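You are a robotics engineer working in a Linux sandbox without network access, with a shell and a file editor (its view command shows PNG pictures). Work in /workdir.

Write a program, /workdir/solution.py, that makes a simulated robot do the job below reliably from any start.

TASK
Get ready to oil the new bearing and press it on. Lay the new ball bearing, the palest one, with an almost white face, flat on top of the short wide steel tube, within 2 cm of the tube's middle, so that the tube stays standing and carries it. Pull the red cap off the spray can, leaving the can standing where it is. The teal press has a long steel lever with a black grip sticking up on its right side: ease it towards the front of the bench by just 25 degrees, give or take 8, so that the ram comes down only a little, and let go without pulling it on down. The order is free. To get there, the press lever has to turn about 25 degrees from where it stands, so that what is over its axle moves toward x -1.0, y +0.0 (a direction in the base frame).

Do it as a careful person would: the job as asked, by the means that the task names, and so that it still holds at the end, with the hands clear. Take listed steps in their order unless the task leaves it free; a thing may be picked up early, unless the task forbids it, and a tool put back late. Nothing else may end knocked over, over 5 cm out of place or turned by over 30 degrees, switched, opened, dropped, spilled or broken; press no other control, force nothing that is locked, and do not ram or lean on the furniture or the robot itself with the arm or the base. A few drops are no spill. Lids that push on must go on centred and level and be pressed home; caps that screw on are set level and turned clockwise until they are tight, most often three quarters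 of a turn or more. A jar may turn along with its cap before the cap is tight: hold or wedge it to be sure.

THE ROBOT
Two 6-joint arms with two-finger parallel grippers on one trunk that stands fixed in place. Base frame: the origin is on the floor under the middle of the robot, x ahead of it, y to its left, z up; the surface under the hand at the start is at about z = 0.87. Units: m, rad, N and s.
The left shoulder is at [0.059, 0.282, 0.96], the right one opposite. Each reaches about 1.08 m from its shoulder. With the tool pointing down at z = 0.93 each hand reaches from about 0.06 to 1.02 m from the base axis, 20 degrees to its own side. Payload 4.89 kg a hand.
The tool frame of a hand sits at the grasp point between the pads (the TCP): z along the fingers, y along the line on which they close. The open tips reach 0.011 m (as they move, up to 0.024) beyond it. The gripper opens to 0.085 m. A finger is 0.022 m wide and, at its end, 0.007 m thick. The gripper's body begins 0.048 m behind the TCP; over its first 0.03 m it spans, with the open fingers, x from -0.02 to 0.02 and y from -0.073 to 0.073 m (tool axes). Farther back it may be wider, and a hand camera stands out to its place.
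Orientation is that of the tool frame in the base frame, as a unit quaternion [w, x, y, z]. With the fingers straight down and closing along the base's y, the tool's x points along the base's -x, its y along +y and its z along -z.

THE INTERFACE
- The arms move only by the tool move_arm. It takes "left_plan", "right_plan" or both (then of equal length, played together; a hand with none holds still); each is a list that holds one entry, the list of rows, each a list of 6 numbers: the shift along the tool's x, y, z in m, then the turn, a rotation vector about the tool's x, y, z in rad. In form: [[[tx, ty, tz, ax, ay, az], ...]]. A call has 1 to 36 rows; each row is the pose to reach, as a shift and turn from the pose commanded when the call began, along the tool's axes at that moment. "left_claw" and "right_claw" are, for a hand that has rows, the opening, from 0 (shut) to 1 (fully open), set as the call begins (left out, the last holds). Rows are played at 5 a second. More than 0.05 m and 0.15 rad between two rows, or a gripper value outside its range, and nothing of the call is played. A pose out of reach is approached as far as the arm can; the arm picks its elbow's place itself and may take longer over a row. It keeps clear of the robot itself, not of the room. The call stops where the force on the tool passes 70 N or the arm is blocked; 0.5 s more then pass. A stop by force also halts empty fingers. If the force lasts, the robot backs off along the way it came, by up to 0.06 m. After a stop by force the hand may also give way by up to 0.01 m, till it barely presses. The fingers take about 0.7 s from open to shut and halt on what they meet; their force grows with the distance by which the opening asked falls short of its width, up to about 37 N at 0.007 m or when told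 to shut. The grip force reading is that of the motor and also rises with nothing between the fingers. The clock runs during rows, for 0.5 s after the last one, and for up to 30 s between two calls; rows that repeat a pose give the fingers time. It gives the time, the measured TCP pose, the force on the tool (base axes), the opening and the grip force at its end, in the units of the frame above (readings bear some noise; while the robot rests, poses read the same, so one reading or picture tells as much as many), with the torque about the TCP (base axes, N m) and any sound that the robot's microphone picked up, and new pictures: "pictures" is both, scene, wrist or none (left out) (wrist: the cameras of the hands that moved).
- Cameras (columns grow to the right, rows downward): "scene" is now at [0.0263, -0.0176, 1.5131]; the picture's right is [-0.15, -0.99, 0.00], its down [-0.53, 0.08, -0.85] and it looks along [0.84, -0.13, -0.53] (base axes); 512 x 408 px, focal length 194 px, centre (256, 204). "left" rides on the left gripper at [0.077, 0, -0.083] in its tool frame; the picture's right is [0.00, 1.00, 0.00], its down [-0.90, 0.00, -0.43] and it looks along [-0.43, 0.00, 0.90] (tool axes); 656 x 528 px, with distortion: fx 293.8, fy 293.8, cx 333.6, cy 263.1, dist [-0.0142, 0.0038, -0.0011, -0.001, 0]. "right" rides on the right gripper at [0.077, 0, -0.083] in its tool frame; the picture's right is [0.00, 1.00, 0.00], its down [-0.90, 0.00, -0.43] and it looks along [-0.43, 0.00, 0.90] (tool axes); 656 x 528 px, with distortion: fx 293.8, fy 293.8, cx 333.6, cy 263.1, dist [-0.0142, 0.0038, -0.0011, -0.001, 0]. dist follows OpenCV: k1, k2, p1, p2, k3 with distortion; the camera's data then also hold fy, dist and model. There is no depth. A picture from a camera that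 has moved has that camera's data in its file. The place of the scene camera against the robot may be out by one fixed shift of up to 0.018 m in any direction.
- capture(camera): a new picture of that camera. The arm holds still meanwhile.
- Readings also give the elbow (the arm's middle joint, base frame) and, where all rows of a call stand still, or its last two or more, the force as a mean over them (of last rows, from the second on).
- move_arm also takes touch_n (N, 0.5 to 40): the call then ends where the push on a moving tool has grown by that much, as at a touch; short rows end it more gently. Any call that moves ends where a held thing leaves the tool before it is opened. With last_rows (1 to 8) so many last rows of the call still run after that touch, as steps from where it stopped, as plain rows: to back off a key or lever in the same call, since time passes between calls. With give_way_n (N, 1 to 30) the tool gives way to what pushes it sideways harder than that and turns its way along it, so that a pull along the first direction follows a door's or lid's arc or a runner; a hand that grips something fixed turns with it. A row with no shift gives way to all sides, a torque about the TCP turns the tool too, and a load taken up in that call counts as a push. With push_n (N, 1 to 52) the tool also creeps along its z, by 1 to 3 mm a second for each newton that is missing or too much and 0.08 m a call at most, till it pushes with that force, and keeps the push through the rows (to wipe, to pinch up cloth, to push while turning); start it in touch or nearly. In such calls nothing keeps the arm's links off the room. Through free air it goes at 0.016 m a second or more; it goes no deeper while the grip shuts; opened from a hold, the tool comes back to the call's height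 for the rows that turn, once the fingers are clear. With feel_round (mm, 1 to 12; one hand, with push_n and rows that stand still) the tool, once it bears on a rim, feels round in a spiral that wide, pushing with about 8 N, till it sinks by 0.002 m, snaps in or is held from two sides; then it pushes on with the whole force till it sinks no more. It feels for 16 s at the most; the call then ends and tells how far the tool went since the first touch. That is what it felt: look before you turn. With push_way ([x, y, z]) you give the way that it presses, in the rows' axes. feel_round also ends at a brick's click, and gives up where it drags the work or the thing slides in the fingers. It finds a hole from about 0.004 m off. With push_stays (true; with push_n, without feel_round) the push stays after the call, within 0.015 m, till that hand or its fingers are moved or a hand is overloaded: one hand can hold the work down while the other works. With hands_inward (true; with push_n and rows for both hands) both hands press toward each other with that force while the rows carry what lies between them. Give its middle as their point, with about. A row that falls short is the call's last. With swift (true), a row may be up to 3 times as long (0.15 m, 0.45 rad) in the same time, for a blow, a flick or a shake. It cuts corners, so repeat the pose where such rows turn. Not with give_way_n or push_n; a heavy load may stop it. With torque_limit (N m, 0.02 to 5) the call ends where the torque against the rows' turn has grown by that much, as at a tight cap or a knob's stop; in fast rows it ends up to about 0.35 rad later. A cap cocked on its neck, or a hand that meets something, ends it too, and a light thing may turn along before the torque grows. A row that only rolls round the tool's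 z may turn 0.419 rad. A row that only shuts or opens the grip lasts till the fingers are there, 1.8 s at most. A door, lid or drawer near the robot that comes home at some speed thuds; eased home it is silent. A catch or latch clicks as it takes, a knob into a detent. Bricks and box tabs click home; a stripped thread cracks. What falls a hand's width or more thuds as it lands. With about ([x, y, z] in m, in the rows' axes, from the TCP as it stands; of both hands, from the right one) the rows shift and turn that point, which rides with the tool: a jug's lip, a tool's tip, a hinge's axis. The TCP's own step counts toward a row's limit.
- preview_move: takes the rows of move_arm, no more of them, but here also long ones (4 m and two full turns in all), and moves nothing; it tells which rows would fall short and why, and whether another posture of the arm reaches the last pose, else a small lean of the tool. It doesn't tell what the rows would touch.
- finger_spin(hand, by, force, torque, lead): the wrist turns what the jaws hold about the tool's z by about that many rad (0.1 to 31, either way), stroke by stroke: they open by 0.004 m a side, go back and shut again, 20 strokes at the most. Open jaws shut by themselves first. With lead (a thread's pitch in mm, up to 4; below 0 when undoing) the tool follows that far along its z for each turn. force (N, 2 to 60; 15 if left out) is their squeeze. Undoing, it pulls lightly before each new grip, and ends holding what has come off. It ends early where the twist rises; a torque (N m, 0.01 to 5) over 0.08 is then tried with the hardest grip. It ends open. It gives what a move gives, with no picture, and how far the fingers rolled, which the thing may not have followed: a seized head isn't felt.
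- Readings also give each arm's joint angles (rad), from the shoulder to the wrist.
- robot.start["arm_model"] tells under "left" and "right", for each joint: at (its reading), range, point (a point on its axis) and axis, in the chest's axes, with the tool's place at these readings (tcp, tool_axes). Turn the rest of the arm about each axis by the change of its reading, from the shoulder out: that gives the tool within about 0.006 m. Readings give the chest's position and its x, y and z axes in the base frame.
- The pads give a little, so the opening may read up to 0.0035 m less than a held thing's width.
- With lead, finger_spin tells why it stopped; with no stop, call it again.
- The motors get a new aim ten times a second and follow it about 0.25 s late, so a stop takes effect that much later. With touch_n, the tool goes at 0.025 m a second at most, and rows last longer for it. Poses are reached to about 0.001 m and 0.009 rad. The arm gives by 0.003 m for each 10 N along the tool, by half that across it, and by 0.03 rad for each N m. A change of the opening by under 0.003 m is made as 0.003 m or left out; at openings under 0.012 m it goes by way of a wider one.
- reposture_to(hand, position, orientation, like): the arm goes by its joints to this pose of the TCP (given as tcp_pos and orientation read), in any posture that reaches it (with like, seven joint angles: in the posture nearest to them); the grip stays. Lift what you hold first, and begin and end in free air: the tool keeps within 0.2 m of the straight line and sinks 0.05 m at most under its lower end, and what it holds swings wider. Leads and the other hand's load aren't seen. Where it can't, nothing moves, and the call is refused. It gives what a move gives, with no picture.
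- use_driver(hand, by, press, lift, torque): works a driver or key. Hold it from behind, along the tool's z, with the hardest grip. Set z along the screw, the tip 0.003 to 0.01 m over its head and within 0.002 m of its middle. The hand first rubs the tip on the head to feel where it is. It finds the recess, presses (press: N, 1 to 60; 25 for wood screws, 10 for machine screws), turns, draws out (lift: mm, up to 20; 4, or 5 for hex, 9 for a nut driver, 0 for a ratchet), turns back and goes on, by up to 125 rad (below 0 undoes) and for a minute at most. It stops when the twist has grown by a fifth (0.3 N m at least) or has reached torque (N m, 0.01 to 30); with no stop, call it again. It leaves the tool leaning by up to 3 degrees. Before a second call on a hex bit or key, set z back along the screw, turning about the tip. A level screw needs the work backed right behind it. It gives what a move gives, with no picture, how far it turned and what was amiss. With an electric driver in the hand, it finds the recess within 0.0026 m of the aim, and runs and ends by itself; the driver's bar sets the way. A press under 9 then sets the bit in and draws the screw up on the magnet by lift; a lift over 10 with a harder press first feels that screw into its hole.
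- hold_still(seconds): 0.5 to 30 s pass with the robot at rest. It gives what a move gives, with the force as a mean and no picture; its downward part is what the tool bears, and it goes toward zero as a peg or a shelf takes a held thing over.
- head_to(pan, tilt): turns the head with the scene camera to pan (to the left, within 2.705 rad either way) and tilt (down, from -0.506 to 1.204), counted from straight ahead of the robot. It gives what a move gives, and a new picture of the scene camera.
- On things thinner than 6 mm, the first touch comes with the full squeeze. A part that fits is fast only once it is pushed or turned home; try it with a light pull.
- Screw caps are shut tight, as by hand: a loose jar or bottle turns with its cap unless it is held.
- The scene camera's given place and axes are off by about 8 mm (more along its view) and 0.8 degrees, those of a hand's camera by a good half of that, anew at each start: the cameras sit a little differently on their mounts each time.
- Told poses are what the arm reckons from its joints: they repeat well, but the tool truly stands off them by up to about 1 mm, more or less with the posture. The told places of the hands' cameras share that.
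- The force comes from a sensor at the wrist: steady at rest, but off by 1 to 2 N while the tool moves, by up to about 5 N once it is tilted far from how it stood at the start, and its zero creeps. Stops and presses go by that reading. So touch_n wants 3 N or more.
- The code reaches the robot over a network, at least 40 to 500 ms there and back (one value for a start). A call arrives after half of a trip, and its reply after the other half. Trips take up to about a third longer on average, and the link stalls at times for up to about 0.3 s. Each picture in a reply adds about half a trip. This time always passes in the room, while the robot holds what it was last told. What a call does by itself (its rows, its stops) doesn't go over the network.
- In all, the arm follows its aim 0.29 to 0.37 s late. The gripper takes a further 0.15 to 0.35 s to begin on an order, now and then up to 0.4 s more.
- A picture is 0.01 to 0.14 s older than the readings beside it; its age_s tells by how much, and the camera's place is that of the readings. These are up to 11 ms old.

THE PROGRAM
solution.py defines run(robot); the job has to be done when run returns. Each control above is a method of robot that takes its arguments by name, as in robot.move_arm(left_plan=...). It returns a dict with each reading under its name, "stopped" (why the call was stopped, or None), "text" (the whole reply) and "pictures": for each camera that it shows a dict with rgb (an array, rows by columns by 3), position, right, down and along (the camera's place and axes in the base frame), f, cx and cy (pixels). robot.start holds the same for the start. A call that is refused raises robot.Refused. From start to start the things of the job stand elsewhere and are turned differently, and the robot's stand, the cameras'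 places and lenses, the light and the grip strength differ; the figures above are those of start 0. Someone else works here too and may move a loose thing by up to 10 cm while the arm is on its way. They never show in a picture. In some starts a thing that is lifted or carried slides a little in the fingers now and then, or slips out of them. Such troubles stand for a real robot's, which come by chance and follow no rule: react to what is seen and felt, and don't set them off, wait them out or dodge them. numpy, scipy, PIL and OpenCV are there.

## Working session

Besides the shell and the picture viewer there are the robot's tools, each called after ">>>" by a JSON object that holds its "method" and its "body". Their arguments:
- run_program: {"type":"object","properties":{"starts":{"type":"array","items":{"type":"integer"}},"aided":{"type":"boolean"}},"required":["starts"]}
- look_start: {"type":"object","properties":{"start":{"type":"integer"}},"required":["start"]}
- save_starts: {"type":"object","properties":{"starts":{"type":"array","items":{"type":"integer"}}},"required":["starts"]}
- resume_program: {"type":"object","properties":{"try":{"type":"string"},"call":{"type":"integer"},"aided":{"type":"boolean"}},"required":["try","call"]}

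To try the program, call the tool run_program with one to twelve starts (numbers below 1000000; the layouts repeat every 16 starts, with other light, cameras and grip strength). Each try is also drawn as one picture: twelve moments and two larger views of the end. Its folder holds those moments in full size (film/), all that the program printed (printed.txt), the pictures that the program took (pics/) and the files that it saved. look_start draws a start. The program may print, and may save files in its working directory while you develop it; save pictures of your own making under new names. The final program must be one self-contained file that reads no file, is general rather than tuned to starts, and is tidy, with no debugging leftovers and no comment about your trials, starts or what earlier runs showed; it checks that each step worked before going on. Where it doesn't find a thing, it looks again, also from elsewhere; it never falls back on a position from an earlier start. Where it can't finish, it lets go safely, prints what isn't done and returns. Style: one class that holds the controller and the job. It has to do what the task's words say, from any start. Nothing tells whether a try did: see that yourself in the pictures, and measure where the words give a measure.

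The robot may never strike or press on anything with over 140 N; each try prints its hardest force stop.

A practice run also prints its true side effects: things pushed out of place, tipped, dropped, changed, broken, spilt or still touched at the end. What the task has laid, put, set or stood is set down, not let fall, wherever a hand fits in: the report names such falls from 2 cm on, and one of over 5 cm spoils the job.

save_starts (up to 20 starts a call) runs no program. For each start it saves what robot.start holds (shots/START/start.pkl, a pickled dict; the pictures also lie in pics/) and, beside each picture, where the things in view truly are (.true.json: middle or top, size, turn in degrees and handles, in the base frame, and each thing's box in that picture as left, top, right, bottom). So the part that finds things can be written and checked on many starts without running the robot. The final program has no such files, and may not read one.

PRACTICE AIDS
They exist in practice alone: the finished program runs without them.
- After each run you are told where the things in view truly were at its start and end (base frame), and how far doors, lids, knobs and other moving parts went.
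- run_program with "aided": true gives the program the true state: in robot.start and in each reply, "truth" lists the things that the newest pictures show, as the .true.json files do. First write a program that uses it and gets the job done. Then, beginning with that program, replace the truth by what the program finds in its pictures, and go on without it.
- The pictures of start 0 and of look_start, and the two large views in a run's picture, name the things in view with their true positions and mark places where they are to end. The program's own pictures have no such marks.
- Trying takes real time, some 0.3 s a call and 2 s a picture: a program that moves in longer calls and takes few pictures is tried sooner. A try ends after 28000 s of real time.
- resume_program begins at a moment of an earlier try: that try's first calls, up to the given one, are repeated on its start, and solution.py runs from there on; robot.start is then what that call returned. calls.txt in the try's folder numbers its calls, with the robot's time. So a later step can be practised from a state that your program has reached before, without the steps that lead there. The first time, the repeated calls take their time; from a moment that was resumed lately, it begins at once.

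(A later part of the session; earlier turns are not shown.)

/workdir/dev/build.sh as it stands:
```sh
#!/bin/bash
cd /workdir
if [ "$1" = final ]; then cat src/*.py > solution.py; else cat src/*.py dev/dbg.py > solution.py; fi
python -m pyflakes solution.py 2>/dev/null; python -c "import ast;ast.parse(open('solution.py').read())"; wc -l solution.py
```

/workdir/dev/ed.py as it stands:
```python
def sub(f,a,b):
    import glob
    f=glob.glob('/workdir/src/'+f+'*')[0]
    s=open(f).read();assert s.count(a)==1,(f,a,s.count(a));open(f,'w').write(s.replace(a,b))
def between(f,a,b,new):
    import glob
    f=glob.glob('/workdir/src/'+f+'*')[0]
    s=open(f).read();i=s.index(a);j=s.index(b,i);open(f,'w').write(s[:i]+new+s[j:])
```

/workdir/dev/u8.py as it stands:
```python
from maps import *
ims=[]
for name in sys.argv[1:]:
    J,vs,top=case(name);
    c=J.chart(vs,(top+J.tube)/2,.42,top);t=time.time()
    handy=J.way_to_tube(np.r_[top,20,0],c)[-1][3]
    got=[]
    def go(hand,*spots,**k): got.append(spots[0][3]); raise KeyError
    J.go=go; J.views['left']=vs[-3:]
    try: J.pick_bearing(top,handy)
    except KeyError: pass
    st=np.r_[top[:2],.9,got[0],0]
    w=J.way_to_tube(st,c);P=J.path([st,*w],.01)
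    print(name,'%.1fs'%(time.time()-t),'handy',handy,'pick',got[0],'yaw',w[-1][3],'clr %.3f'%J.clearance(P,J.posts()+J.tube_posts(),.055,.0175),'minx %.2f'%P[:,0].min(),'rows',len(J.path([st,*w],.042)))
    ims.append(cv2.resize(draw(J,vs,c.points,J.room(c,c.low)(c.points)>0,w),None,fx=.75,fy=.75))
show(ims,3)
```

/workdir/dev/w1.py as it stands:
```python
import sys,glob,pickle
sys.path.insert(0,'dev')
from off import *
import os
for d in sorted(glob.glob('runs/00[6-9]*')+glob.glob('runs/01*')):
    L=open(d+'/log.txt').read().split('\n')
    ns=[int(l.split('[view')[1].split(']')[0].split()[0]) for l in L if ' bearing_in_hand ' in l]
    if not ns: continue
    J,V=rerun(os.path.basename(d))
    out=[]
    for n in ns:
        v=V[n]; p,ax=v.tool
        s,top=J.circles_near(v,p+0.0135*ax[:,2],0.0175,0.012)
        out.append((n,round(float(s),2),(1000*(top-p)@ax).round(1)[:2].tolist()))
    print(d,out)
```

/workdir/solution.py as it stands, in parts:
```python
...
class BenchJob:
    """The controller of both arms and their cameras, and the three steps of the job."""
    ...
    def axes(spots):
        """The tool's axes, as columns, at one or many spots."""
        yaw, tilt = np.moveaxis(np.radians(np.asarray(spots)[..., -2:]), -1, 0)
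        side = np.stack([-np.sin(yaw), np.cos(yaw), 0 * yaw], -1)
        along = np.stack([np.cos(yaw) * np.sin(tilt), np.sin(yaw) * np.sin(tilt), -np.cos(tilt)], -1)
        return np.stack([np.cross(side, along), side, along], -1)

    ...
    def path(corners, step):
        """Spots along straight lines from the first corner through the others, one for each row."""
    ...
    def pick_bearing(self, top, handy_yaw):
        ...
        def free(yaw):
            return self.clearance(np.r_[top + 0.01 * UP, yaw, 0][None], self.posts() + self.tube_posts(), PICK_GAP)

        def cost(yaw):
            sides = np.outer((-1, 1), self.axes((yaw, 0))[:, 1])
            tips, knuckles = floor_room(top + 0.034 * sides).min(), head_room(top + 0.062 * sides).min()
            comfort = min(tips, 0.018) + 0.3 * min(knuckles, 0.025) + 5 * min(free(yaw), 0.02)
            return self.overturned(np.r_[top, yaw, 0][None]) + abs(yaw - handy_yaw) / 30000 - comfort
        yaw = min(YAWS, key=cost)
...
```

>>> {"method": "run_program", "body": {"starts": [80,81,82,83,84,85,86,87,88,90,92,94]}}

```text
start 80: the program ran to its end; ended at 226 s after 102 calls; force stops 0; side effects: none; picture: runs/011_start80/film.png
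truly, at the start (base frame, m): new bearing middle [0.637, 0.37, 0.882], turned -120.0 degrees; wide drift tube middle [0.367, 0.001, 0.89], turned 18.0 degrees; penetrating oil can middle [0.512, 0.111, 0.951], turned 146.0 degrees; press lever middle [0.925, -0.428, 1.402], turned to 0.0 degrees (shut 0.0, open 190.0); lid middle [0.512, 0.111, 1.023], turned 146.0 degrees; press ram middle [0.83, -0.37, 1.325], slid to 0.0 (shut 0.0, open 0.112); narrow drift tube middle [0.63, -0.2, 0.9], turned -90.0 degrees; safety goggles middle [0.371, -0.324, 0.907], turned -78.0 degrees; long bolt middle [0.658, 0.244, 0.884], turned 131.0 degrees; grub screw middle [0.635, 0.211, 0.879], turned 131.0 degrees; inner ring middle [0.637, 0.37, 0.882], turned to 0.0 degrees (shut 0.0, open 360.0); pulley screw middle [0.664, 0.201, 0.885], turned -90.0 degrees; long bolt middle [0.665, 0.233, 0.882], turned 13.0 degrees; rubber foot middle [0.635, 0.179, 0.882], turned -90.0 degrees; belt pulley middle [0.664, 0.201, 0.884], turned -90.0 degrees; long bolt middle [0.685, 0.249, 0.884], turned -3.0 degrees
truly, at the end (base frame, m): new bearing middle [0.366, 0.001, 0.915], turned -135.0 degrees; wide drift tube middle [0.367, 0.001, 0.89], turned 18.0 degrees; penetrating oil can middle [0.508, 0.112, 0.951], turned 145.0 degrees; press lever middle [0.866, -0.428, 1.41], turned to 24.2 degrees (shut 0.0, open 190.0); rubber mallet middle [0.54, -0.42, 0.899], turned -82.0 degrees; safety goggles middle [0.371, -0.324, 0.907], turned -78.0 degrees; motor end shield middle [0.701, 0.502, 0.916], turned -49.0 degrees; old bearing middle [0.688, 0.457, 0.882], turned -70.0 degrees; steel parts dish middle [0.7, -0.57, 0.891], turned -90.0 degrees; press ram middle [0.83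, -0.37, 1.311], slid to 0.0139 (shut 0.0, open 0.112)
truly, parts that move: press lever turns from 0 (shut) to 190 (open) degrees: 0 at the start, 0 to 24.2 on the way, 24.2 at the end; press ram slides from 0 (shut) to 112 (open) mm: 0 at the start, 0 to 13.9 on the way, 13.9 at the end; inner ring turns from 0 (shut) to 360 (open) degrees: 0 at the start, 0 to 0 on the way, -0 at the end; inner ring turns from 0 (shut) to 360 (open) degrees: 0 at the start, 0 to 0 on the way, -0 at the end; inner ring turns from 0 (shut) to 360 (open) degrees: 0 at the start, 0 to 0 on the way, 0 at the end
All three steps are done.

start 81: the program ran to its end; ended at 219 s after 102 calls; force stops 0; side effects: none; picture: runs/011_start81/film.png
truly, at the start (base frame, m): new bearing middle [0.587, 0.42, 0.882], turned -120.0 degrees; wide drift tube middle [0.292, -0.06, 0.89], turned -175.0 degrees; penetrating oil can middle [0.348, 0.095, 0.951], turned 58.0 degrees; press lever middle [0.875, -0.378, 1.402], turned to 0.0 degrees (shut 0.0, open 190.0); press ram middle [0.78, -0.32, 1.325], slid to 0.0 (shut 0.0, open 0.112); lid middle [0.348, 0.095, 1.023], turned 58.0 degrees; pulley screw middle [0.614, 0.251, 0.885], turned -90.0 degrees; long bolt middle [0.608, 0.294, 0.884], turned 131.0 degrees; rubber foot middle [0.585, 0.229, 0.882], turned -90.0 degrees; belt pulley middle [0.614, 0.251, 0.884], turned -90.0 degrees; long bolt middle [0.615, 0.283, 0.882], turned 13.0 degrees; narrow drift tube middle [0.58, -0.15, 0.9], turned -90.0 degrees; long bolt middle [0.616, 0.274, 0.88], turned 147.0 degrees; long bolt middle [0.635, 0.299, 0.884], turned -3.0 degrees; short screw middle [0.631, 0.264, 0.881], turned 75.0 degrees; short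 driver bit middle [0.647, 0.242, 0.886], turned 61.0 degrees
truly, at the end (base frame, m): new bearing middle [0.291, -0.062, 0.915], turned -120.0 degrees; wide drift tube middle [0.292, -0.06, 0.89], turned -175.0 degrees; penetrating oil can middle [0.348, 0.095, 0.951], turned 58.0 degrees; press lever middle [0.816, -0.378, 1.41], turned to 24.0 degrees (shut 0.0, open 190.0); rubber mallet middle [0.49, -0.37, 0.899], turned -82.0 degrees; motor end shield middle [0.651, 0.552, 0.916], turned -49.0 degrees; old bearing middle [0.638, 0.507, 0.882], turned -70.0 degrees; steel parts dish middle [0.65, -0.52, 0.891], turned -90.0 degrees; safety goggles middle [0.32, -0.27, 0.907], turned -80.0 degrees; press ram middle [0.78, -0.32, 1.311], slid to 0.0138 (shut 0.0, open 0.112)
truly, parts that move: press lever turns from 0 (shut) to 190 (open) degrees: 0 at the start, 0 to 24 on the way, 24 at the end; press ram slides from 0 (shut) to 112 (open) mm: 0 at the start, 0 to 13.8 on the way, 13.8 at the end; inner ring turns from 0 (shut) to 360 (open) degrees: 0 at the start, 0 to 0 on the way, 0 at the end; inner ring turns from 0 (shut) to 360 (open) degrees: 0 at the start, 0 to 0 on the way, 0 at the end; inner ring turns from 0 (shut) to 360 (open) degrees: 0 at the start, 0 to 0 on the way, 0 at the end; inner ring turns from 0 (shut) to 360 (open) degrees: 0 at the start, 0 to 0 on the way, 0 at the end
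All three steps are done.

start 82: the program ran to its end; ended at 195 s after 102 calls; force stops 0; side effects: none; picture: runs/011_start82/film.png
truly, at the start (base frame, m): new bearing middle [0.587, 0.37, 0.882], turned -120.0 degrees; wide drift tube middle [0.357, 0.034, 0.89], turned -10.0 degrees; penetrating oil can middle [0.393, -0.043, 0.951], turned 66.0 degrees; press lever middle [0.875, -0.428, 1.402], turned to 0.0 degrees (shut 0.0, open 190.0); press ram middle [0.78, -0.37, 1.325], slid to 0.0 (shut 0.0, open 0.112); lid middle [0.393, -0.043, 1.023], turned 66.0 degrees; narrow drift tube middle [0.58, -0.2, 0.9], turned -90.0 degrees; long bolt middle [0.608, 0.244, 0.884], turned 131.0 degrees; pulley screw middle [0.614, 0.201, 0.885], turned -90.0 degrees; grub screw middle [0.585, 0.211, 0.879], turned 131.0 degrees; long bolt middle [0.615, 0.233, 0.882], turned 13.0 degrees; inner ring middle [0.587, 0.37, 0.882], turned to 0.0 degrees (shut 0.0, open 360.0); long bolt middle [0.635, 0.249, 0.884], turned -3.0 degrees; belt pulley middle [0.614, 0.201, 0.884], turned -90.0 degrees; rubber foot middle [0.585, 0.179, 0.882], turned -90.0 degrees; long bolt middle [0.616, 0.224, 0.88], turned 147.0 degrees
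truly, at the end (base frame, m): new bearing middle [0.356, 0.034, 0.915], turned -105.0 degrees; wide drift tube middle [0.357, 0.034, 0.89], turned -10.0 degrees; penetrating oil can middle [0.393, -0.043, 0.951], turned 66.0 degrees; press lever middle [0.816, -0.428, 1.41], turned to 24.1 degrees (shut 0.0, open 190.0); rubber mallet middle [0.49, -0.42, 0.899], turned -82.0 degrees; safety goggles middle [0.327, -0.322, 0.907], turned -79.0 degrees; motor end shield middle [0.651, 0.502, 0.916], turned -49.0 degrees; press ram middle [0.78, -0.37, 1.311], slid to 0.0139 (shut 0.0, open 0.112); old bearing middle [0.638, 0.457, 0.882], turned -70.0 degrees; steel parts dish middle [0.65, -0.57, 0.891], turned -90.0 degrees
truly, parts that move: press lever turns from 0 (shut) to 190 (open) degrees: 0 at the start, 0 to 24.1 on the way, 24.1 at the end; press ram slides from 0 (shut) to 112 (open) mm: 0 at the start, 0 to 13.9 on the way, 13.9 at the end; inner ring turns from 0 (shut) to 360 (open) degrees: 0 at the start, 0 to 0 on the way, -0 at the end; inner ring turns from 0 (shut) to 360 (open) degrees: 0 at the start, 0 to 0 on the way, 0 at the end; inner ring turns from 0 (shut) to 360 (open) degrees: 0 at the start, 0 to 0 on the way, 0 at the end; inner ring turns from 0 (shut) to 360 (open) degrees: -0 at the start, -0 to -0 on the way, -0 at the end
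All three steps are done.

start 83: the program ran to its end; ended at 237 s after 102 calls; force stops 0; side effects: none; picture: runs/011_start83/film.png
truly, at the start (base frame, m): new bearing middle [0.587, 0.42, 0.882], turned -120.0 degrees; wide drift tube middle [0.28, -0.008, 0.89], turned 141.0 degrees; penetrating oil can middle [0.448, 0.006, 0.951], turned -50.0 degrees; press lever middle [0.875, -0.378, 1.402], turned to 0.0 degrees (shut 0.0, open 190.0); press ram middle [0.78, -0.32, 1.325], slid to 0.0 (shut 0.0, open 0.112); lid middle [0.448, 0.006, 1.023], turned -50.0 degrees; pulley screw middle [0.614, 0.251, 0.885], turned -90.0 degrees; long bolt middle [0.608, 0.294, 0.884], turned 131.0 degrees; rubber foot middle [0.585, 0.229, 0.882], turned -90.0 degrees; narrow drift tube middle [0.58, -0.15, 0.9], turned -90.0 degrees; belt pulley middle [0.614, 0.251, 0.884], turned -90.0 degrees; long bolt middle [0.615, 0.283, 0.882], turned 13.0 degrees; long bolt middle [0.616, 0.274, 0.88], turned 147.0 degrees; long bolt middle [0.635, 0.299, 0.884], turned -3.0 degrees; short screw middle [0.631, 0.264, 0.881], turned 75.0 degrees; short driver bit middle [0.647, 0.242, 0.886], turned 61.0 degrees
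truly, at the end (base frame, m): new bearing middle [0.278, -0.008, 0.915], turned -135.0 degrees; wide drift tube middle [0.28, -0.008, 0.89], turned 141.0 degrees; penetrating oil can middle [0.448, 0.006, 0.951], turned -50.0 degrees; press lever middle [0.816, -0.378, 1.41], turned to 23.9 degrees (shut 0.0, open 190.0); rubber mallet middle [0.49, -0.37, 0.899], turned -82.0 degrees; motor end shield middle [0.651, 0.552, 0.916], turned -49.0 degrees; old bearing middle [0.638, 0.507, 0.882], turned -70.0 degrees; steel parts dish middle [0.65, -0.52, 0.891], turned -90.0 degrees; safety goggles middle [0.32, -0.27, 0.907], turned -80.0 degrees; press ram middle [0.78, -0.32, 1.311], slid to 0.0138 (shut 0.0, open 0.112); long bolt middle [0.615, 0.283, 0.882], turned 13.0 degrees; grub screw middle [0.585, 0.261, 0.879], turned 131.0 degrees
truly, parts that move: press lever turns from 0 (shut) to 190 (open) degrees: 0 at the start, 0 to 23.9 on the way, 23.9 at the end; press ram slides from 0 (shut) to 112 (open) mm: 0 at the start, 0 to 13.8 on the way, 13.8 at the end; inner ring turns from 0 (shut) to 360 (open) degrees: 0 at the start, 0 to 0 on the way, 0 at the end; inner ring turns from 0 (shut) to 360 (open) degrees: 0 at the start, 0 to 0 on the way, 0 at the end; inner ring turns from 0 (shut) to 360 (open) degrees: 0 at the start, 0 to 0 on the way, 0 at the end; inner ring turns from 0 (shut) to 360 (open) degrees: 0 at the start, 0 to 0 on the way, 0 at the end
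All three steps are done.

start 84: the program ran to its end; ended at 226 s after 102 calls; force stops 0; side effects: none; picture: runs/011_start84/film.png
truly, at the start (base frame, m): new bearing middle [0.587, 0.37, 0.882], turned -120.0 degrees; wide drift tube middle [0.283, -0.072, 0.89], turned -50.0 degrees; penetrating oil can middle [0.438, 0.111, 0.951], turned 81.0 degrees; press lever middle [0.875, -0.428, 1.402], turned to 0.0 degrees (shut 0.0, open 190.0); lid middle [0.438, 0.111, 1.023], turned 81.0 degrees; press ram middle [0.78, -0.37, 1.325], slid to 0.0 (shut 0.0, open 0.112); narrow drift tube middle [0.58, -0.2, 0.9], turned -90.0 degrees; long bolt middle [0.608, 0.244, 0.884], turned 131.0 degrees; pulley screw middle [0.614, 0.201, 0.885], turned -90.0 degrees; grub screw middle [0.585, 0.211, 0.879], turned 131.0 degrees; long bolt middle [0.615, 0.233, 0.882], turned 13.0 degrees; inner ring middle [0.587, 0.37, 0.882], turned to 0.0 degrees (shut 0.0, open 360.0); long bolt middle [0.635, 0.249, 0.884], turned -3.0 degrees; belt pulley middle [0.614, 0.201, 0.884], turned -90.0 degrees; rubber foot middle [0.585, 0.179, 0.882], turned -90.0 degrees; long bolt middle [0.616, 0.224, 0.88], turned 147.0 degrees
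truly, at the end (base frame, m): new bearing middle [0.282, -0.072, 0.915], turned -120.0 degrees; wide drift tube middle [0.283, -0.072, 0.89], turned -50.0 degrees; penetrating oil can middle [0.438, 0.111, 0.951], turned 81.0 degrees; press lever middle [0.817, -0.428, 1.41], turned to 23.8 degrees (shut 0.0, open 190.0); rubber mallet middle [0.49, -0.42, 0.899], turned -82.0 degrees; safety goggles middle [0.327, -0.321, 0.907], turned -79.0 degrees; motor end shield middle [0.651, 0.502, 0.916], turned -49.0 degrees; press ram middle [0.78, -0.37, 1.311], slid to 0.0137 (shut 0.0, open 0.112); old bearing middle [0.638, 0.457, 0.882], turned -70.0 degrees; steel parts dish middle [0.65, -0.57, 0.891], turned -90.0 degrees
truly, parts that move: press lever turns from 0 (shut) to 190 (open) degrees: 0 at the start, 0 to 23.8 on the way, 23.8 at the end; press ram slides from 0 (shut) to 112 (open) mm: 0 at the start, 0 to 13.7 on the way, 13.7 at the end; inner ring turns from 0 (shut) to 360 (open) degrees: 0 at the start, -0.2 to 0 on the way, -0.2 at the end; inner ring turns from 0 (shut) to 360 (open) degrees: 0 at the start, 0 to 0 on the way, 0 at the end; inner ring turns from 0 (shut) to 360 (open) degrees: 0 at the start, 0 to 0 on the way, 0 at the end; inner ring turns from 0 (shut) to 360 (open) degrees: -0.2 at the start, -0.2 to -0.2 on the way, -0.2 at the end
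All three steps are done.

start 85: the program ran to its end; ended at 221 s after 102 calls; force stops 0; side effects: none; picture: runs/011_start85/film.png
truly, at the start (base frame, m): new bearing middle [0.587, 0.37, 0.882], turned -120.0 degrees; wide drift tube middle [0.438, 0.0, 0.89], turned -163.0 degrees; penetrating oil can middle [0.268, -0.03, 0.951], turned 178.0 degrees; press lever middle [0.875, -0.428, 1.402], turned to 0.0 degrees (shut 0.0, open 190.0); press ram middle [0.78, -0.37, 1.325], slid to 0.0 (shut 0.0, open 0.112); narrow drift tube middle [0.58, -0.2, 0.9], turned -90.0 degrees; long bolt middle [0.608, 0.244, 0.884], turned 131.0 degrees; pulley screw middle [0.614, 0.201, 0.885], turned -90.0 degrees; grub screw middle [0.585, 0.211, 0.879], turned 131.0 degrees; long bolt middle [0.615, 0.233, 0.882], turned 13.0 degrees; inner ring middle [0.587, 0.37, 0.882], turned to 0.0 degrees (shut 0.0, open 360.0); long bolt middle [0.635, 0.249, 0.884], turned -3.0 degrees; belt pulley middle [0.614, 0.201, 0.884], turned -90.0 degrees; rubber foot middle [0.585, 0.179, 0.882], turned -90.0 degrees; long bolt middle [0.616, 0.224, 0.88], turned 147.0 degrees; short screw middle [0.631, 0.214, 0.881], turned 75.0 degrees
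truly, at the end (base frame, m): new bearing middle [0.438, 0.0, 0.915], turned -120.0 degrees; wide drift tube middle [0.438, 0.0, 0.89], turned -163.0 degrees; penetrating oil can middle [0.268, -0.03, 0.951], turned 178.0 degrees; press lever middle [0.816, -0.428, 1.41], turned to 23.9 degrees (shut 0.0, open 190.0); rubber mallet middle [0.49, -0.42, 0.899], turned -82.0 degrees; safety goggles middle [0.327, -0.321, 0.907], turned -79.0 degrees; motor end shield middle [0.651, 0.502, 0.916], turned -49.0 degrees; press ram middle [0.78, -0.37, 1.311], slid to 0.0138 (shut 0.0, open 0.112); old bearing middle [0.638, 0.457, 0.882], turned -70.0 degrees; steel parts dish middle [0.65, -0.57, 0.891], turned -90.0 degrees
truly, parts that move: press lever turns from 0 (shut) to 190 (open) degrees: 0 at the start, 0 to 23.9 on the way, 23.9 at the end; press ram slides from 0 (shut) to 112 (open) mm: 0 at the start, 0 to 13.8 on the way, 13.8 at the end; inner ring turns from 0 (shut) to 360 (open) degrees: 0 at the start, 0 to 0 on the way, -0 at the end; inner ring turns from 0 (shut) to 360 (open) degrees: 0 at the start, 0 to 0 on the way, 0 at the end; inner ring turns from 0 (shut) to 360 (open) degrees: 0 at the start, 0 to 0 on the way, 0 at the end
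All three steps are done.

start 86: the program ran to its end; ended at 242 s after 102 calls; force stops 0; side effects: none; picture: runs/011_start86/film.png
truly, at the start (base frame, m): new bearing middle [0.637, 0.37, 0.882], turned -120.0 degrees; wide drift tube middle [0.468, -0.143, 0.89], turned -27.0 degrees; penetrating oil can middle [0.475, 0.064, 0.951], turned -29.0 degrees; press lever middle [0.925, -0.428, 1.402], turned to 0.0 degrees (shut 0.0, open 190.0); lid middle [0.475, 0.064, 1.023], turned -29.0 degrees; press ram middle [0.83, -0.37, 1.325], slid to 0.0 (shut 0.0, open 0.112); narrow drift tube middle [0.63, -0.2, 0.9], turned -90.0 degrees; safety goggles middle [0.371, -0.324, 0.907], turned -78.0 degrees; long bolt middle [0.658, 0.244, 0.884], turned 131.0 degrees; grub screw middle [0.635, 0.211, 0.879], turned 131.0 degrees; inner ring middle [0.637, 0.37, 0.882], turned to 0.0 degrees (shut 0.0, open 360.0); pulley screw middle [0.664, 0.201, 0.885], turned -90.0 degrees; long bolt middle [0.665, 0.233, 0.882], turned 13.0 degrees; rubber foot middle [0.635, 0.179, 0.882], turned -90.0 degrees; belt pulley middle [0.664, 0.201, 0.884], turned -90.0 degrees; long bolt middle [0.685, 0.249, 0.884], turned -3.0 degrees
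truly, at the end (base frame, m): new bearing middle [0.465, -0.142, 0.915], turned -135.0 degrees; wide drift tube middle [0.468, -0.143, 0.89], turned -27.0 degrees; penetrating oil can middle [0.475, 0.064, 0.951], turned -29.0 degrees; press lever middle [0.866, -0.428, 1.41], turned to 23.9 degrees (shut 0.0, open 190.0); rubber mallet middle [0.54, -0.42, 0.899], turned -82.0 degrees; safety goggles middle [0.371, -0.324, 0.907], turned -78.0 degrees; motor end shield middle [0.701, 0.502, 0.916], turned -49.0 degrees; old bearing middle [0.688, 0.457, 0.882], turned -70.0 degrees; steel parts dish middle [0.7, -0.57, 0.891], turned -90.0 degrees; press ram middle [0.83, -0.37, 1.311], slid to 0.0137 (shut 0.0, open 0.112)
truly, parts that move: press lever turns from 0 (shut) to 190 (open) degrees: 0 at the start, 0 to 23.9 on the way, 23.9 at the end; press ram slides from 0 (shut) to 112 (open) mm: 0 at the start, 0 to 13.7 on the way, 13.7 at the end; inner ring turns from 0 (shut) to 360 (open) degrees: 0 at the start, 0 to 0 on the way, 0 at the end; inner ring turns from 0 (shut) to 360 (open) degrees: 0 at the start, 0 to 0 on the way, 0 at the end; inner ring turns from 0 (shut) to 360 (open) degrees: 0 at the start, 0 to 0 on the way, 0 at the end
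All three steps are done.

start 87: the program ran to its end; ended at 253 s after 126 calls; force stops 0; side effects: none; picture: runs/011_start87/film.png
truly, at the start (base frame, m): new bearing middle [0.587, 0.37, 0.882], turned -120.0 degrees; wide drift tube middle [0.255, -0.097, 0.89], turned 138.0 degrees; penetrating oil can middle [0.437, -0.063, 0.951], turned 15.0 degrees; press lever middle [0.875, -0.428, 1.402], turned to 0.0 degrees (shut 0.0, open 190.0); press ram middle [0.78, -0.37, 1.325], slid to 0.0 (shut 0.0, open 0.112); lid middle [0.437, -0.063, 1.023], turned 15.0 degrees; narrow drift tube middle [0.58, -0.2, 0.9], turned -90.0 degrees; long bolt middle [0.608, 0.244, 0.884], turned 131.0 degrees; pulley screw middle [0.614, 0.201, 0.885], turned -90.0 degrees; grub screw middle [0.585, 0.211, 0.879], turned 131.0 degrees; long bolt middle [0.615, 0.233, 0.882], turned 13.0 degrees; inner ring middle [0.587, 0.37, 0.882], turned to 0.0 degrees (shut 0.0, open 360.0); long bolt middle [0.635, 0.249, 0.884], turned -3.0 degrees; belt pulley middle [0.614, 0.201, 0.884], turned -90.0 degrees; rubber foot middle [0.585, 0.179, 0.882], turned -90.0 degrees; long bolt middle [0.616, 0.224, 0.88], turned 147.0 degrees
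truly, at the end (base frame, m): new bearing middle [0.253, -0.096, 0.915], turned -108.0 degrees; wide drift tube middle [0.255, -0.097, 0.89], turned 138.0 degrees; penetrating oil can middle [0.438, -0.063, 0.951], turned 15.0 degrees; press lever middle [0.817, -0.428, 1.41], turned to 23.7 degrees (shut 0.0, open 190.0); rubber mallet middle [0.49, -0.42, 0.899], turned -82.0 degrees; safety goggles middle [0.327, -0.321, 0.907], turned -79.0 degrees; motor end shield middle [0.651, 0.502, 0.916], turned -49.0 degrees; press ram middle [0.78, -0.37, 1.311], slid to 0.0136 (shut 0.0, open 0.112); old bearing middle [0.638, 0.457, 0.882], turned -70.0 degrees; steel parts dish middle [0.65, -0.57, 0.891], turned -90.0 degrees
truly, parts that move: press lever turns from 0 (shut) to 190 (open) degrees: 0 at the start, 0 to 23.7 on the way, 23.7 at the end; press ram slides from 0 (shut) to 112 (open) mm: 0 at the start, 0 to 13.6 on the way, 13.6 at the end; inner ring turns from 0 (shut) to 360 (open) degrees: 0 at the start, -0.7 to 0 on the way, -0.7 at the end; inner ring turns from 0 (shut) to 360 (open) degrees: 0 at the start, 0 to 0 on the way, 0 at the end; inner ring turns from 0 (shut) to 360 (open) degrees: 0 at the start, 0 to 0 on the way, 0 at the end; inner ring turns from 0 (shut) to 360 (open) degrees: -0.1 at the start, -0.1 to -0.1 on the way, -0.1 at the end
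At 180 s: what the left hand carried has slipped out.
All three steps are done.

start 88: the program ran to its end; ended at 206 s after 102 calls; force stops 0; side effects: none; picture: runs/011_start88/film.png
truly, at the start (base frame, m): new bearing middle [0.587, 0.42, 0.882], turned -120.0 degrees; wide drift tube middle [0.47, -0.042, 0.89], turned 92.0 degrees; penetrating oil can middle [0.374, -0.033, 0.951], turned 32.0 degrees; press lever middle [0.875, -0.378, 1.402], turned to 0.0 degrees (shut 0.0, open 190.0); press ram middle [0.78, -0.32, 1.325], slid to 0.0 (shut 0.0, open 0.112); lid middle [0.374, -0.033, 1.023], turned 32.0 degrees; pulley screw middle [0.614, 0.251, 0.885], turned -90.0 degrees; long bolt middle [0.608, 0.294, 0.884], turned 131.0 degrees; rubber foot middle [0.585, 0.229, 0.882], turned -90.0 degrees; narrow drift tube middle [0.58, -0.15, 0.9], turned -90.0 degrees; belt pulley middle [0.614, 0.251, 0.884], turned -90.0 degrees; long bolt middle [0.615, 0.283, 0.882], turned 13.0 degrees; long bolt middle [0.616, 0.274, 0.88], turned 147.0 degrees; long bolt middle [0.635, 0.299, 0.884], turned -3.0 degrees; short screw middle [0.631, 0.264, 0.881], turned 75.0 degrees; short driver bit middle [0.647, 0.242, 0.886], turned 61.0 degrees
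truly, at the end (base frame, m): new bearing middle [0.471, -0.043, 0.915], turned -117.0 degrees; wide drift tube middle [0.47, -0.042, 0.89], turned 92.0 degrees; penetrating oil can middle [0.374, -0.033, 0.951], turned 32.0 degrees; press lever middle [0.816, -0.378, 1.41], turned to 24.1 degrees (shut 0.0, open 190.0); rubber mallet middle [0.49, -0.37, 0.899], turned -82.0 degrees; motor end shield middle [0.651, 0.552, 0.916], turned -49.0 degrees; old bearing middle [0.638, 0.507, 0.882], turned -70.0 degrees; steel parts dish middle [0.65, -0.52, 0.891], turned -90.0 degrees; safety goggles middle [0.32, -0.27, 0.907], turned -80.0 degrees; press ram middle [0.78, -0.32, 1.311], slid to 0.0139 (shut 0.0, open 0.112); long bolt middle [0.608, 0.294, 0.884], turned 131.0 degrees; long bolt middle [0.615, 0.283, 0.882], turned 13.0 degrees; grub screw middle [0.585, 0.261, 0.879], turned 131.0 degrees
truly, parts that move: press lever turns from 0 (shut) to 190 (open) degrees: 0 at the start, 0 to 24.1 on the way, 24.1 at the end; press ram slides from 0 (shut) to 112 (open) mm: 0 at the start, 0 to 13.9 on the way, 13.9 at the end; inner ring turns from 0 (shut) to 360 (open) degrees: 0 at the start, 0 to 0 on the way, -0 at the end; inner ring turns from 0 (shut) to 360 (open) degrees: 0 at the start, 0 to 0 on the way, -0 at the end; inner ring turns from 0 (shut) to 360 (open) degrees: 0 at the start, 0 to 0 on the way, 0 at the end
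All three steps are done.

start 90: the program ran to its end; ended at 238 s after 102 calls; force stops 0; side effects: none; picture: runs/011_start90/film.png
truly, at the start (base frame, m): new bearing middle [0.587, 0.37, 0.882], turned -120.0 degrees; wide drift tube middle [0.314, -0.036, 0.89], turned 34.0 degrees; penetrating oil can middle [0.361, 0.056, 0.951], turned -173.0 degrees; press lever middle [0.875, -0.428, 1.402], turned to 0.0 degrees (shut 0.0, open 190.0); press ram middle [0.78, -0.37, 1.325], slid to 0.0 (shut 0.0, open 0.112); lid middle [0.361, 0.056, 1.023], turned -173.0 degrees; narrow drift tube middle [0.58, -0.2, 0.9], turned -90.0 degrees; long bolt middle [0.608, 0.244, 0.884], turned 131.0 degrees; pulley screw middle [0.614, 0.201, 0.885], turned -90.0 degrees; grub screw middle [0.585, 0.211, 0.879], turned 131.0 degrees; long bolt middle [0.615, 0.233, 0.882], turned 13.0 degrees; inner ring middle [0.587, 0.37, 0.882], turned to 0.0 degrees (shut 0.0, open 360.0); long bolt middle [0.635, 0.249, 0.884], turned -3.0 degrees; belt pulley middle [0.614, 0.201, 0.884], turned -90.0 degrees; rubber foot middle [0.585, 0.179, 0.882], turned -90.0 degrees; long bolt middle [0.616, 0.224, 0.88], turned 147.0 degrees
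truly, at the end (base frame, m): new bearing middle [0.315, -0.038, 0.915], turned -123.0 degrees; wide drift tube middle [0.314, -0.036, 0.89], turned 34.0 degrees; penetrating oil can middle [0.362, 0.056, 0.951], turned -173.0 degrees; press lever middle [0.817, -0.428, 1.41], turned to 23.8 degrees (shut 0.0, open 190.0); rubber mallet middle [0.49, -0.42, 0.899], turned -82.0 degrees; safety goggles middle [0.327, -0.321, 0.907], turned -79.0 degrees; motor end shield middle [0.651, 0.502, 0.916], turned -49.0 degrees; press ram middle [0.78, -0.37, 1.311], slid to 0.0137 (shut 0.0, open 0.112); old bearing middle [0.638, 0.457, 0.882], turned -70.0 degrees; steel parts dish middle [0.65, -0.57, 0.891], turned -90.0 degrees
truly, parts that move: press lever turns from 0 (shut) to 190 (open) degrees: 0 at the start, 0 to 23.8 on the way, 23.8 at the end; press ram slides from 0 (shut) to 112 (open) mm: 0 at the start, 0 to 13.7 on the way, 13.7 at the end; inner ring turns from 0 (shut) to 360 (open) degrees: 0 at the start, 0 to 0.1 on the way, 0.1 at the end; inner ring turns from 0 (shut) to 360 (open) degrees: 0 at the start, 0 to 0 on the way, -0 at the end; inner ring turns from 0 (shut) to 360 (open) degrees: 0 at the start, 0 to 0 on the way, 0 at the end
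All three steps are done.

start 92: the program ran to its end; ended at 205 s after 102 calls; force stops 0; side effects: none; picture: runs/011_start92/film.png
truly, at the start (base frame, m): new bearing middle [0.587, 0.42, 0.882], turned -120.0 degrees; wide drift tube middle [0.284, -0.071, 0.89], turned 60.0 degrees; penetrating oil can middle [0.287, 0.059, 0.951], turned -113.0 degrees; press lever middle [0.875, -0.378, 1.402], turned to 0.0 degrees (shut 0.0, open 190.0); press ram middle [0.78, -0.32, 1.325], slid to 0.0 (shut 0.0, open 0.112); pulley screw middle [0.614, 0.251, 0.885], turned -90.0 degrees; long bolt middle [0.608, 0.294, 0.884], turned 131.0 degrees; rubber foot middle [0.585, 0.229, 0.882], turned -90.0 degrees; belt pulley middle [0.614, 0.251, 0.884], turned -90.0 degrees; long bolt middle [0.615, 0.283, 0.882], turned 13.0 degrees; narrow drift tube middle [0.58, -0.15, 0.9], turned -90.0 degrees; long bolt middle [0.616, 0.274, 0.88], turned 147.0 degrees; long bolt middle [0.635, 0.299, 0.884], turned -3.0 degrees; short screw middle [0.631, 0.264, 0.881], turned 75.0 degrees; short driver bit middle [0.647, 0.242, 0.886], turned 61.0 degrees; lid middle [0.287, 0.059, 1.023], turned -113.0 degrees
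truly, at the end (base frame, m): new bearing middle [0.283, -0.071, 0.915], turned -118.0 degrees; wide drift tube middle [0.284, -0.071, 0.89], turned 60.0 degrees; penetrating oil can middle [0.287, 0.059, 0.951], turned -113.0 degrees; press lever middle [0.817, -0.378, 1.41], turned to 23.8 degrees (shut 0.0, open 190.0); rubber mallet middle [0.49, -0.37, 0.899], turned -82.0 degrees; motor end shield middle [0.651, 0.552, 0.916], turned -49.0 degrees; old bearing middle [0.638, 0.507, 0.882], turned -70.0 degrees; steel parts dish middle [0.65, -0.52, 0.891], turned -90.0 degrees; safety goggles middle [0.32, -0.27, 0.907], turned -80.0 degrees; press ram middle [0.78, -0.32, 1.311], slid to 0.0137 (shut 0.0, open 0.112)
truly, parts that move: press lever turns from 0 (shut) to 190 (open) degrees: 0 at the start, 0 to 23.8 on the way, 23.8 at the end; press ram slides from 0 (shut) to 112 (open) mm: 0 at the start, 0 to 13.7 on the way, 13.7 at the end; inner ring turns from 0 (shut) to 360 (open) degrees: 0 at the start, 0 to 0.1 on the way, 0.1 at the end; inner ring turns from 0 (shut) to 360 (open) degrees: 0 at the start, 0 to 0 on the way, 0 at the end; inner ring turns from 0 (shut) to 360 (open) degrees: 0 at the start, 0 to 0 on the way, 0 at the end; inner ring turns from 0 (shut) to 360 (open) degrees: 0.1 at the start, 0.1 to 0.1 on the way, 0.1 at the end
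All three steps are done.

start 94: the program ran to its end; ended at 227 s after 102 calls; force stops 0; side effects: none; picture: runs/011_start94/film.png
truly, at the start (base frame, m): new bearing middle [0.587, 0.32, 0.882], turned -120.0 degrees; wide drift tube middle [0.447, -0.169, 0.89], turned -75.0 degrees; penetrating oil can middle [0.435, -0.082, 0.951], turned 46.0 degrees; lid middle [0.435, -0.082, 1.023], turned 46.0 degrees; narrow drift tube middle [0.58, -0.25, 0.9], turned -90.0 degrees; inner ring middle [0.587, 0.32, 0.882], turned to 0.0 degrees (shut 0.0, open 360.0); long bolt middle [0.608, 0.194, 0.884], turned 131.0 degrees; long bolt middle [0.635, 0.199, 0.884], turned -3.0 degrees; long bolt middle [0.615, 0.183, 0.882], turned 13.0 degrees; grub screw middle [0.585, 0.161, 0.879], turned 131.0 degrees; pulley screw middle [0.614, 0.151, 0.885], turned -90.0 degrees; long bolt middle [0.616, 0.174, 0.88], turned 147.0 degrees; belt pulley middle [0.614, 0.151, 0.884], turned -90.0 degrees; rubber foot middle [0.585, 0.129, 0.882], turned -90.0 degrees; short screw middle [0.631, 0.164, 0.881], turned 75.0 degrees; old bearing middle [0.638, 0.407, 0.882], turned -70.0 degrees
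truly, at the end (base frame, m): new bearing middle [0.446, -0.17, 0.915], turned -120.0 degrees; wide drift tube middle [0.447, -0.169, 0.89], turned -75.0 degrees; penetrating oil can middle [0.435, -0.082, 0.951], turned 47.0 degrees; press lever middle [0.816, -0.478, 1.41], turned to 24.2 degrees (shut 0.0, open 190.0); rubber mallet middle [0.49, -0.47, 0.899], turned -82.0 degrees; safety goggles middle [0.331, -0.375, 0.907], turned -80.0 degrees; press ram middle [0.78, -0.42, 1.311], slid to 0.0139 (shut 0.0, open 0.112); motor end shield middle [0.651, 0.452, 0.916], turned -49.0 degrees; old bearing middle [0.638, 0.407, 0.882], turned -70.0 degrees; steel parts dish middle [0.65, -0.62, 0.891], turned -90.0 degrees; narrow drift tube middle [0.58, -0.25, 0.9], turned -90.0 degrees
truly, parts that move: inner ring turns from 0 (shut) to 360 (open) degrees: 0 at the start, 0 to 0 on the way, 0 at the end; inner ring turns from 0 (shut) to 360 (open) degrees: 0 at the start, 0 to 0 on the way, 0 at the end; inner ring turns from 0 (shut) to 360 (open) degrees: 0 at the start, 0 to 0 on the way, 0 at the end; press lever turns from 0 (shut) to 190 (open) degrees: 0 at the start, 0 to 24.2 on the way, 24.2 at the end; press ram slides from 0 (shut) to 112 (open) mm: 0 at the start, 0 to 13.9 on the way, 13.9 at the end
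All three steps are done.
```

```bash
cd /workdir && sed -n '/hold_can/,+16p' runs/011_start80/log.txt | grep -v TEXT | cut -c1-200; sed -n '/cap_is_off/,/hold_can/p' runs/011_start80/log.txt | head -18 | grep -v view1. | cut -c1-170; echo; awk '/find_new_bearing/{f=1} f' runs/011_start87/log.txt | grep -v TEXT | grep -E 'rings|left the tool|claw.: 0.0|in_hand|pale' | cut -c1-250; python dev/w1.py | tail -12
```

```text
53.5 hold_can [] -> -110
53.5 way_for_cap [[ 0.5062  0.1119  1.0257 70.      0.    ] [arr(441, 441, 3) arr(441, 441) arr(441, 441) arr(441, 441) arr(441, 441)]] -> [[ 0.5062  0.1119  1.0807 70.      0.    ] [ 0.5093 -0.0131  
55.6 r n4  [0.5062, 0.1124, 1.0757] F [0.7, -1.8, -0.3] [0.4, 0.7, 0.5] gap 0.0852 0.0  
58.9 r n4 {'touch_n': 5} [0.506, 0.1123, 1.0263] F [0.6, -1.9, -0.4] [0.0, -0.2, 0.4] gap 0.0852 0.1  
61.3 r n1 {'right_claw': 0.0} [0.5074, 0.1115, 1.027] F [-1.7, -1.2, 0.0] [3.8, 0.1, 1.2] gap 0.0652 41.0  
64.4 r n11  [0.5057, 0.1124, 1.0428] F [0.2, -1.6, 0.0] [0.0, -0.1, -0.7] gap 0.0652 40.6  ['heard: pop']
69.1 r n19  [0.5093, -0.0241, 0.9261] F [0.5, -1.3, -0.1] [-0.8, -0.9, 0.6] gap 0.0652 39.1  
72.3 r n15 {'touch_n': 3} [0.5101, -0.023, 0.8977] F [0.6, -1.1, -0.4] [1.0, -0.4, 0.9] gap 0.0652 39.3 stopped in row 12 (right hand): the force on the tool changed by as much as was asked; the comma
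74.0 r n1 {'right_claw': 0.9905882352941175} [0.5101, -0.023, 0.8977] F [0.1, -1.0, 0.0] [0.8, -0.4, 0.1] gap 0.0848 0.1  
75.2 l n6 {'touch_n': 3} [0.5109, 0.1166, 0.9601] F [0.4, -1.7, 0.0] [1.0, -0.2, 0.3] gap 0.0656 40.2 stopped in row 2 (left hand): the force on the tool changed by as much as was asked; the commanded
80.3 r n21  [0.4206, -0.5199, 1.2207] F [0.4, -1.3, -0.1] [-0.1, 0.1, -0.3] gap 0.0848 0.0  
81.8 l n1 {'left_claw': 0.9952941176470589} [0.5108, 0.1168, 0.9602] F [0.7, -1.3, 0.0] [-0.3, 0.6, 0.1] gap 0.0848 0.0  
87.9 l n26  [0.4206, 0.4995, 1.2202] F [0.5, 0.2, 0.2] [-0.5, 0.8, 0.2] gap 0.0848 0.1  
91.6 r n14  [0.4362, -0.0637, 1.2958] F [0.0, 0.1, 0.1] [0.3, 0.4, -0.6] gap 0.0848 0.0  
   view16 right
29.7 cap_is_off [] -> False
36.6 r n20  [0.5096, 0.1111, 1.1432] F [-0.2, 0.0, 0.2] [-0.6, 0.3, 0.1] gap 0.0852 0.1  
42.2 l n21  [0.5717, 0.2815, 1.1195] F [0.6, -1.9, -0.5] [-0.3, -0.4, 0.2] gap 0.0852 0.1  
44.7 l n6  [0.5494, 0.2239, 0.9901] F [0.8, -1.7, -0.5] [-0.6, -0.7, 0.1] gap 0.0852 0.1  
46.8 l n4  [0.5336, 0.1769, 0.9589] F [1.2, -1.8, -0.5] [-0.3, -0.6, -0.2] gap 0.0852 0.0  
51.1 l n4 {'touch_n': 5} [0.511, 0.1164, 0.9598] F [0.8, -1.7, -0.5] [-0.4, -0.6, 0.0] gap 0.0852 0.1  
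53.5 l n1 {'left_claw': 0.0} [0.5113, 0.1165, 0.9601] F [0.6, -1.7, -0.4] [-0.5, -0.8, 0.0] gap 0.0656 40.7  
53.5 hold_can [] -> -110

175.9 l n1 {'left_claw': 0.0} [0.5877, 0.3677, 0.9009] F [-0.5, 0.5, 0.5] [-0.1, 0.6, 0.1] gap 0.0348 42.8  
179.8 l n18  [0.3245, 0.035, 0.9391] F [0.0, 0.2, 0.1] [0.8, 0.7, -0.3] gap 0.0 33.9 stopped in row 15 (left hand): the held thing left the tool; the commanded pose is now the measured one 
197.7 rings [[view33 view34 view35] [ 0.2544 -0.0983  0.9109] 0.0600 0.9219 bearing] -> []
197.7 rings [[view33 view34 view35] [ 0.3    -0.0983  0.9112] 0.3500 0.9147 tube] -> [[[ 0.2544 -0.0983  0.911 ] 0.9458]]
209.3 rings [[view36 view37 view38] [0.3245 0.035  0.8712] 0.2500 0.8857 bearing] -> [[[0.3523 0.1033 0.8815] 0.9156]]
209.3 paleness [[view36 view37 view38] [0.3523 0.1033 0.8815]] -> [5.4689 5.4044 5.5275]
223.3 l n1 {'left_claw': 0.0} [0.3523, 0.1025, 0.8936] F [-0.2, 0.0, 0.7] [1.0, 0.8, -0.7] gap 0.0348 42.7  
225.7 bearing_in_hand [view41] -> [ 0.0009 -0.0013 -0.0245]
249.3 rings [[view42 view43 view44] [ 0.2538 -0.0984  0.911 ] 0.0600 0.9220 bearing] -> [[[ 0.252  -0.0969  0.921 ] 0.8631]]
runs/011_start80 [(33, 0.94, [-0.4, 0.1])]
runs/011_start81 [(33, 0.93, [-2.0, 1.0])]
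runs/011_start82 [(33, 0.95, [-1.7, 0.5])]
runs/011_start83 [(33, 0.94, [-2.8, -0.2])]
runs/011_start84 [(33, 0.89, [0.3, -0.3])]
runs/011_start85 [(33, 0.93, [-0.3, 1.3])]
runs/011_start86 [(33, 0.88, [-2.4, -0.7])]
runs/011_start87 [(41, 0.8, [-1.6, 0.1])]
runs/011_start88 [(33, 0.79, [1.9, 0.6])]
runs/011_start90 [(33, 0.82, [-1.3, 0.4])]
runs/011_start92 [(33, 0.9, [-0.2, 1.0])]
runs/011_start94 [(33, 0.96, [-1.4, -0.7])]
```

View /workdir/runs/011_start87/film.png

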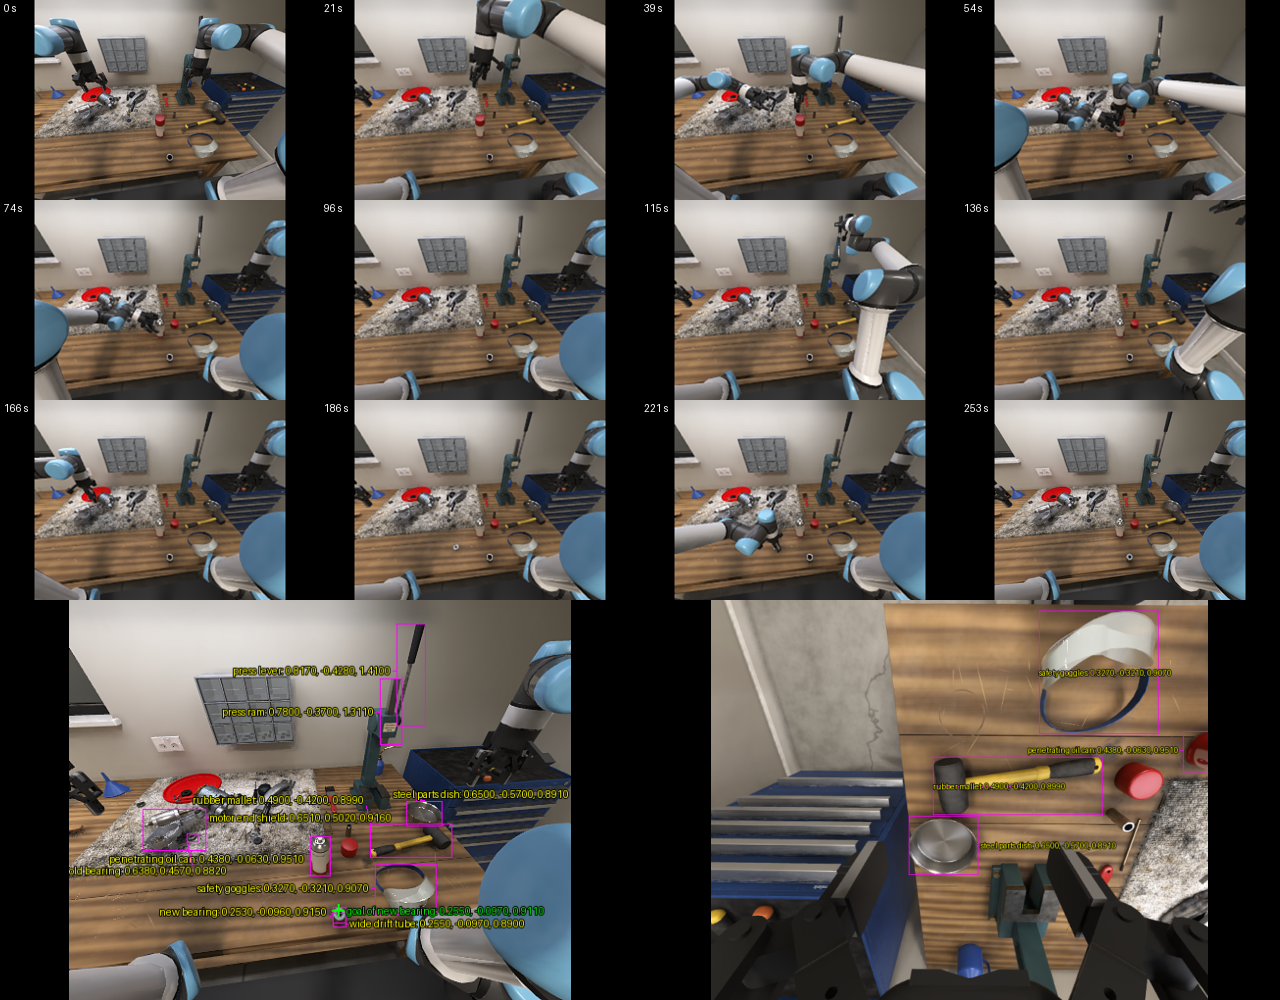

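```bash
cd /workdir && python - <<'E'
import sys; sys.path.insert(0,'dev')
from ed import *
sub('50','''            sides = np.outer((-1, 1), self.axes((yaw, 0))[:, 1])
            tips, knuckles = floor_room(top + 0.034 * sides).min(), head_room(top + 0.062 * sides).min()
            comfort = min(tips, 0.018) + 0.3 * min(knuckles, 0.025) + 5 * min(free(yaw), 0.02)
''','''            to_camera, across, _ = self.axes((yaw, 0)).T
            tips = floor_room(top + np.outer((-0.034, 0.034), across)).min()
            knuckles = head_room(top + np.outer((-0.062, 0.062), across)).min()
            sight = head_room(top + 0.035 * to_camera)
            comfort = min(tips, 0.018) + 0.3 * (min(knuckles, 0.025) + min(sight, 0.015)) + 5 * min(free(yaw), 0.02)
''')
E
cat > dev/x2.py <<'E'

_rng = np.random.default_rng()
def _delta(name):
    a, r = _rng.uniform(0, 6.28), _rng.uniform(0.02, 0.1)
    d = r * np.array([np.cos(a), np.sin(a), 0]); print('TEST: believed', name, 'shifted by', d.round(3)); return d
_done = set()
def _once(name):
    first = name not in _done; _done.add(name); return first
_a, _b, _c = BenchJob.cap_is_off, BenchJob.find_new_bearing, BenchJob.bearing_is_laid
def _cap(self):
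    r = _a(self)
    if _once('can'): self.can = self.can + _delta('can')
    return r
def _find(self):
    r = _b(self)
    if _once('bearing'): r = self.bearing_lead = r + _delta('bearing')
    return r
def _pick(self, *a, _old=BenchJob.pick_bearing):
    _old(self, *a)
    if _once('tube'): self.tube = self.tube + _delta('tube')
BenchJob.cap_is_off, BenchJob.find_new_bearing, BenchJob.pick_bearing = _cap, _find, _pick
BenchJob.lever_is_eased = lambda self: True
E
dev/build.sh && cat dev/x2.py >> solution.py && (cd dev && python u8.py 010_start65 010_start66 010_start69 010_start72 010_start74 010_start78 008_start51 008_start52 008_start55)
```

```text
990 solution.py
010_start65 0.5s handy 45.0 pick 45.0 yaw 45.0 clr 0.035 minx 0.35 rows 22
010_start66 0.5s handy -45.0 pick -45.0 yaw -45.0 clr 0.035 minx 0.41 rows 13
010_start69 0.5s handy 15.0 pick 15.0 yaw 15.0 clr 0.037 minx 0.42 rows 11
010_start72 0.5s handy -45.0 pick -45.0 yaw -45.0 clr 0.037 minx 0.44 rows 16
010_start74 0.5s handy 90.0 pick 90.0 yaw 90.0 clr 0.031 minx 0.39 rows 18
010_start78 0.5s handy 60.0 pick 60.0 yaw 60.0 clr 0.031 minx 0.43 rows 23
008_start51 0.5s handy -15.0 pick 0.0 yaw -15.0 clr 0.037 minx 0.30 rows 19
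008_start52 0.5s handy -30.0 pick -45.0 yaw -30.0 clr 0.031 minx 0.32 rows 20
008_start55 0.5s handy -45.0 pick -45.0 yaw -45.0 clr 0.037 minx 0.30 rows 16
```

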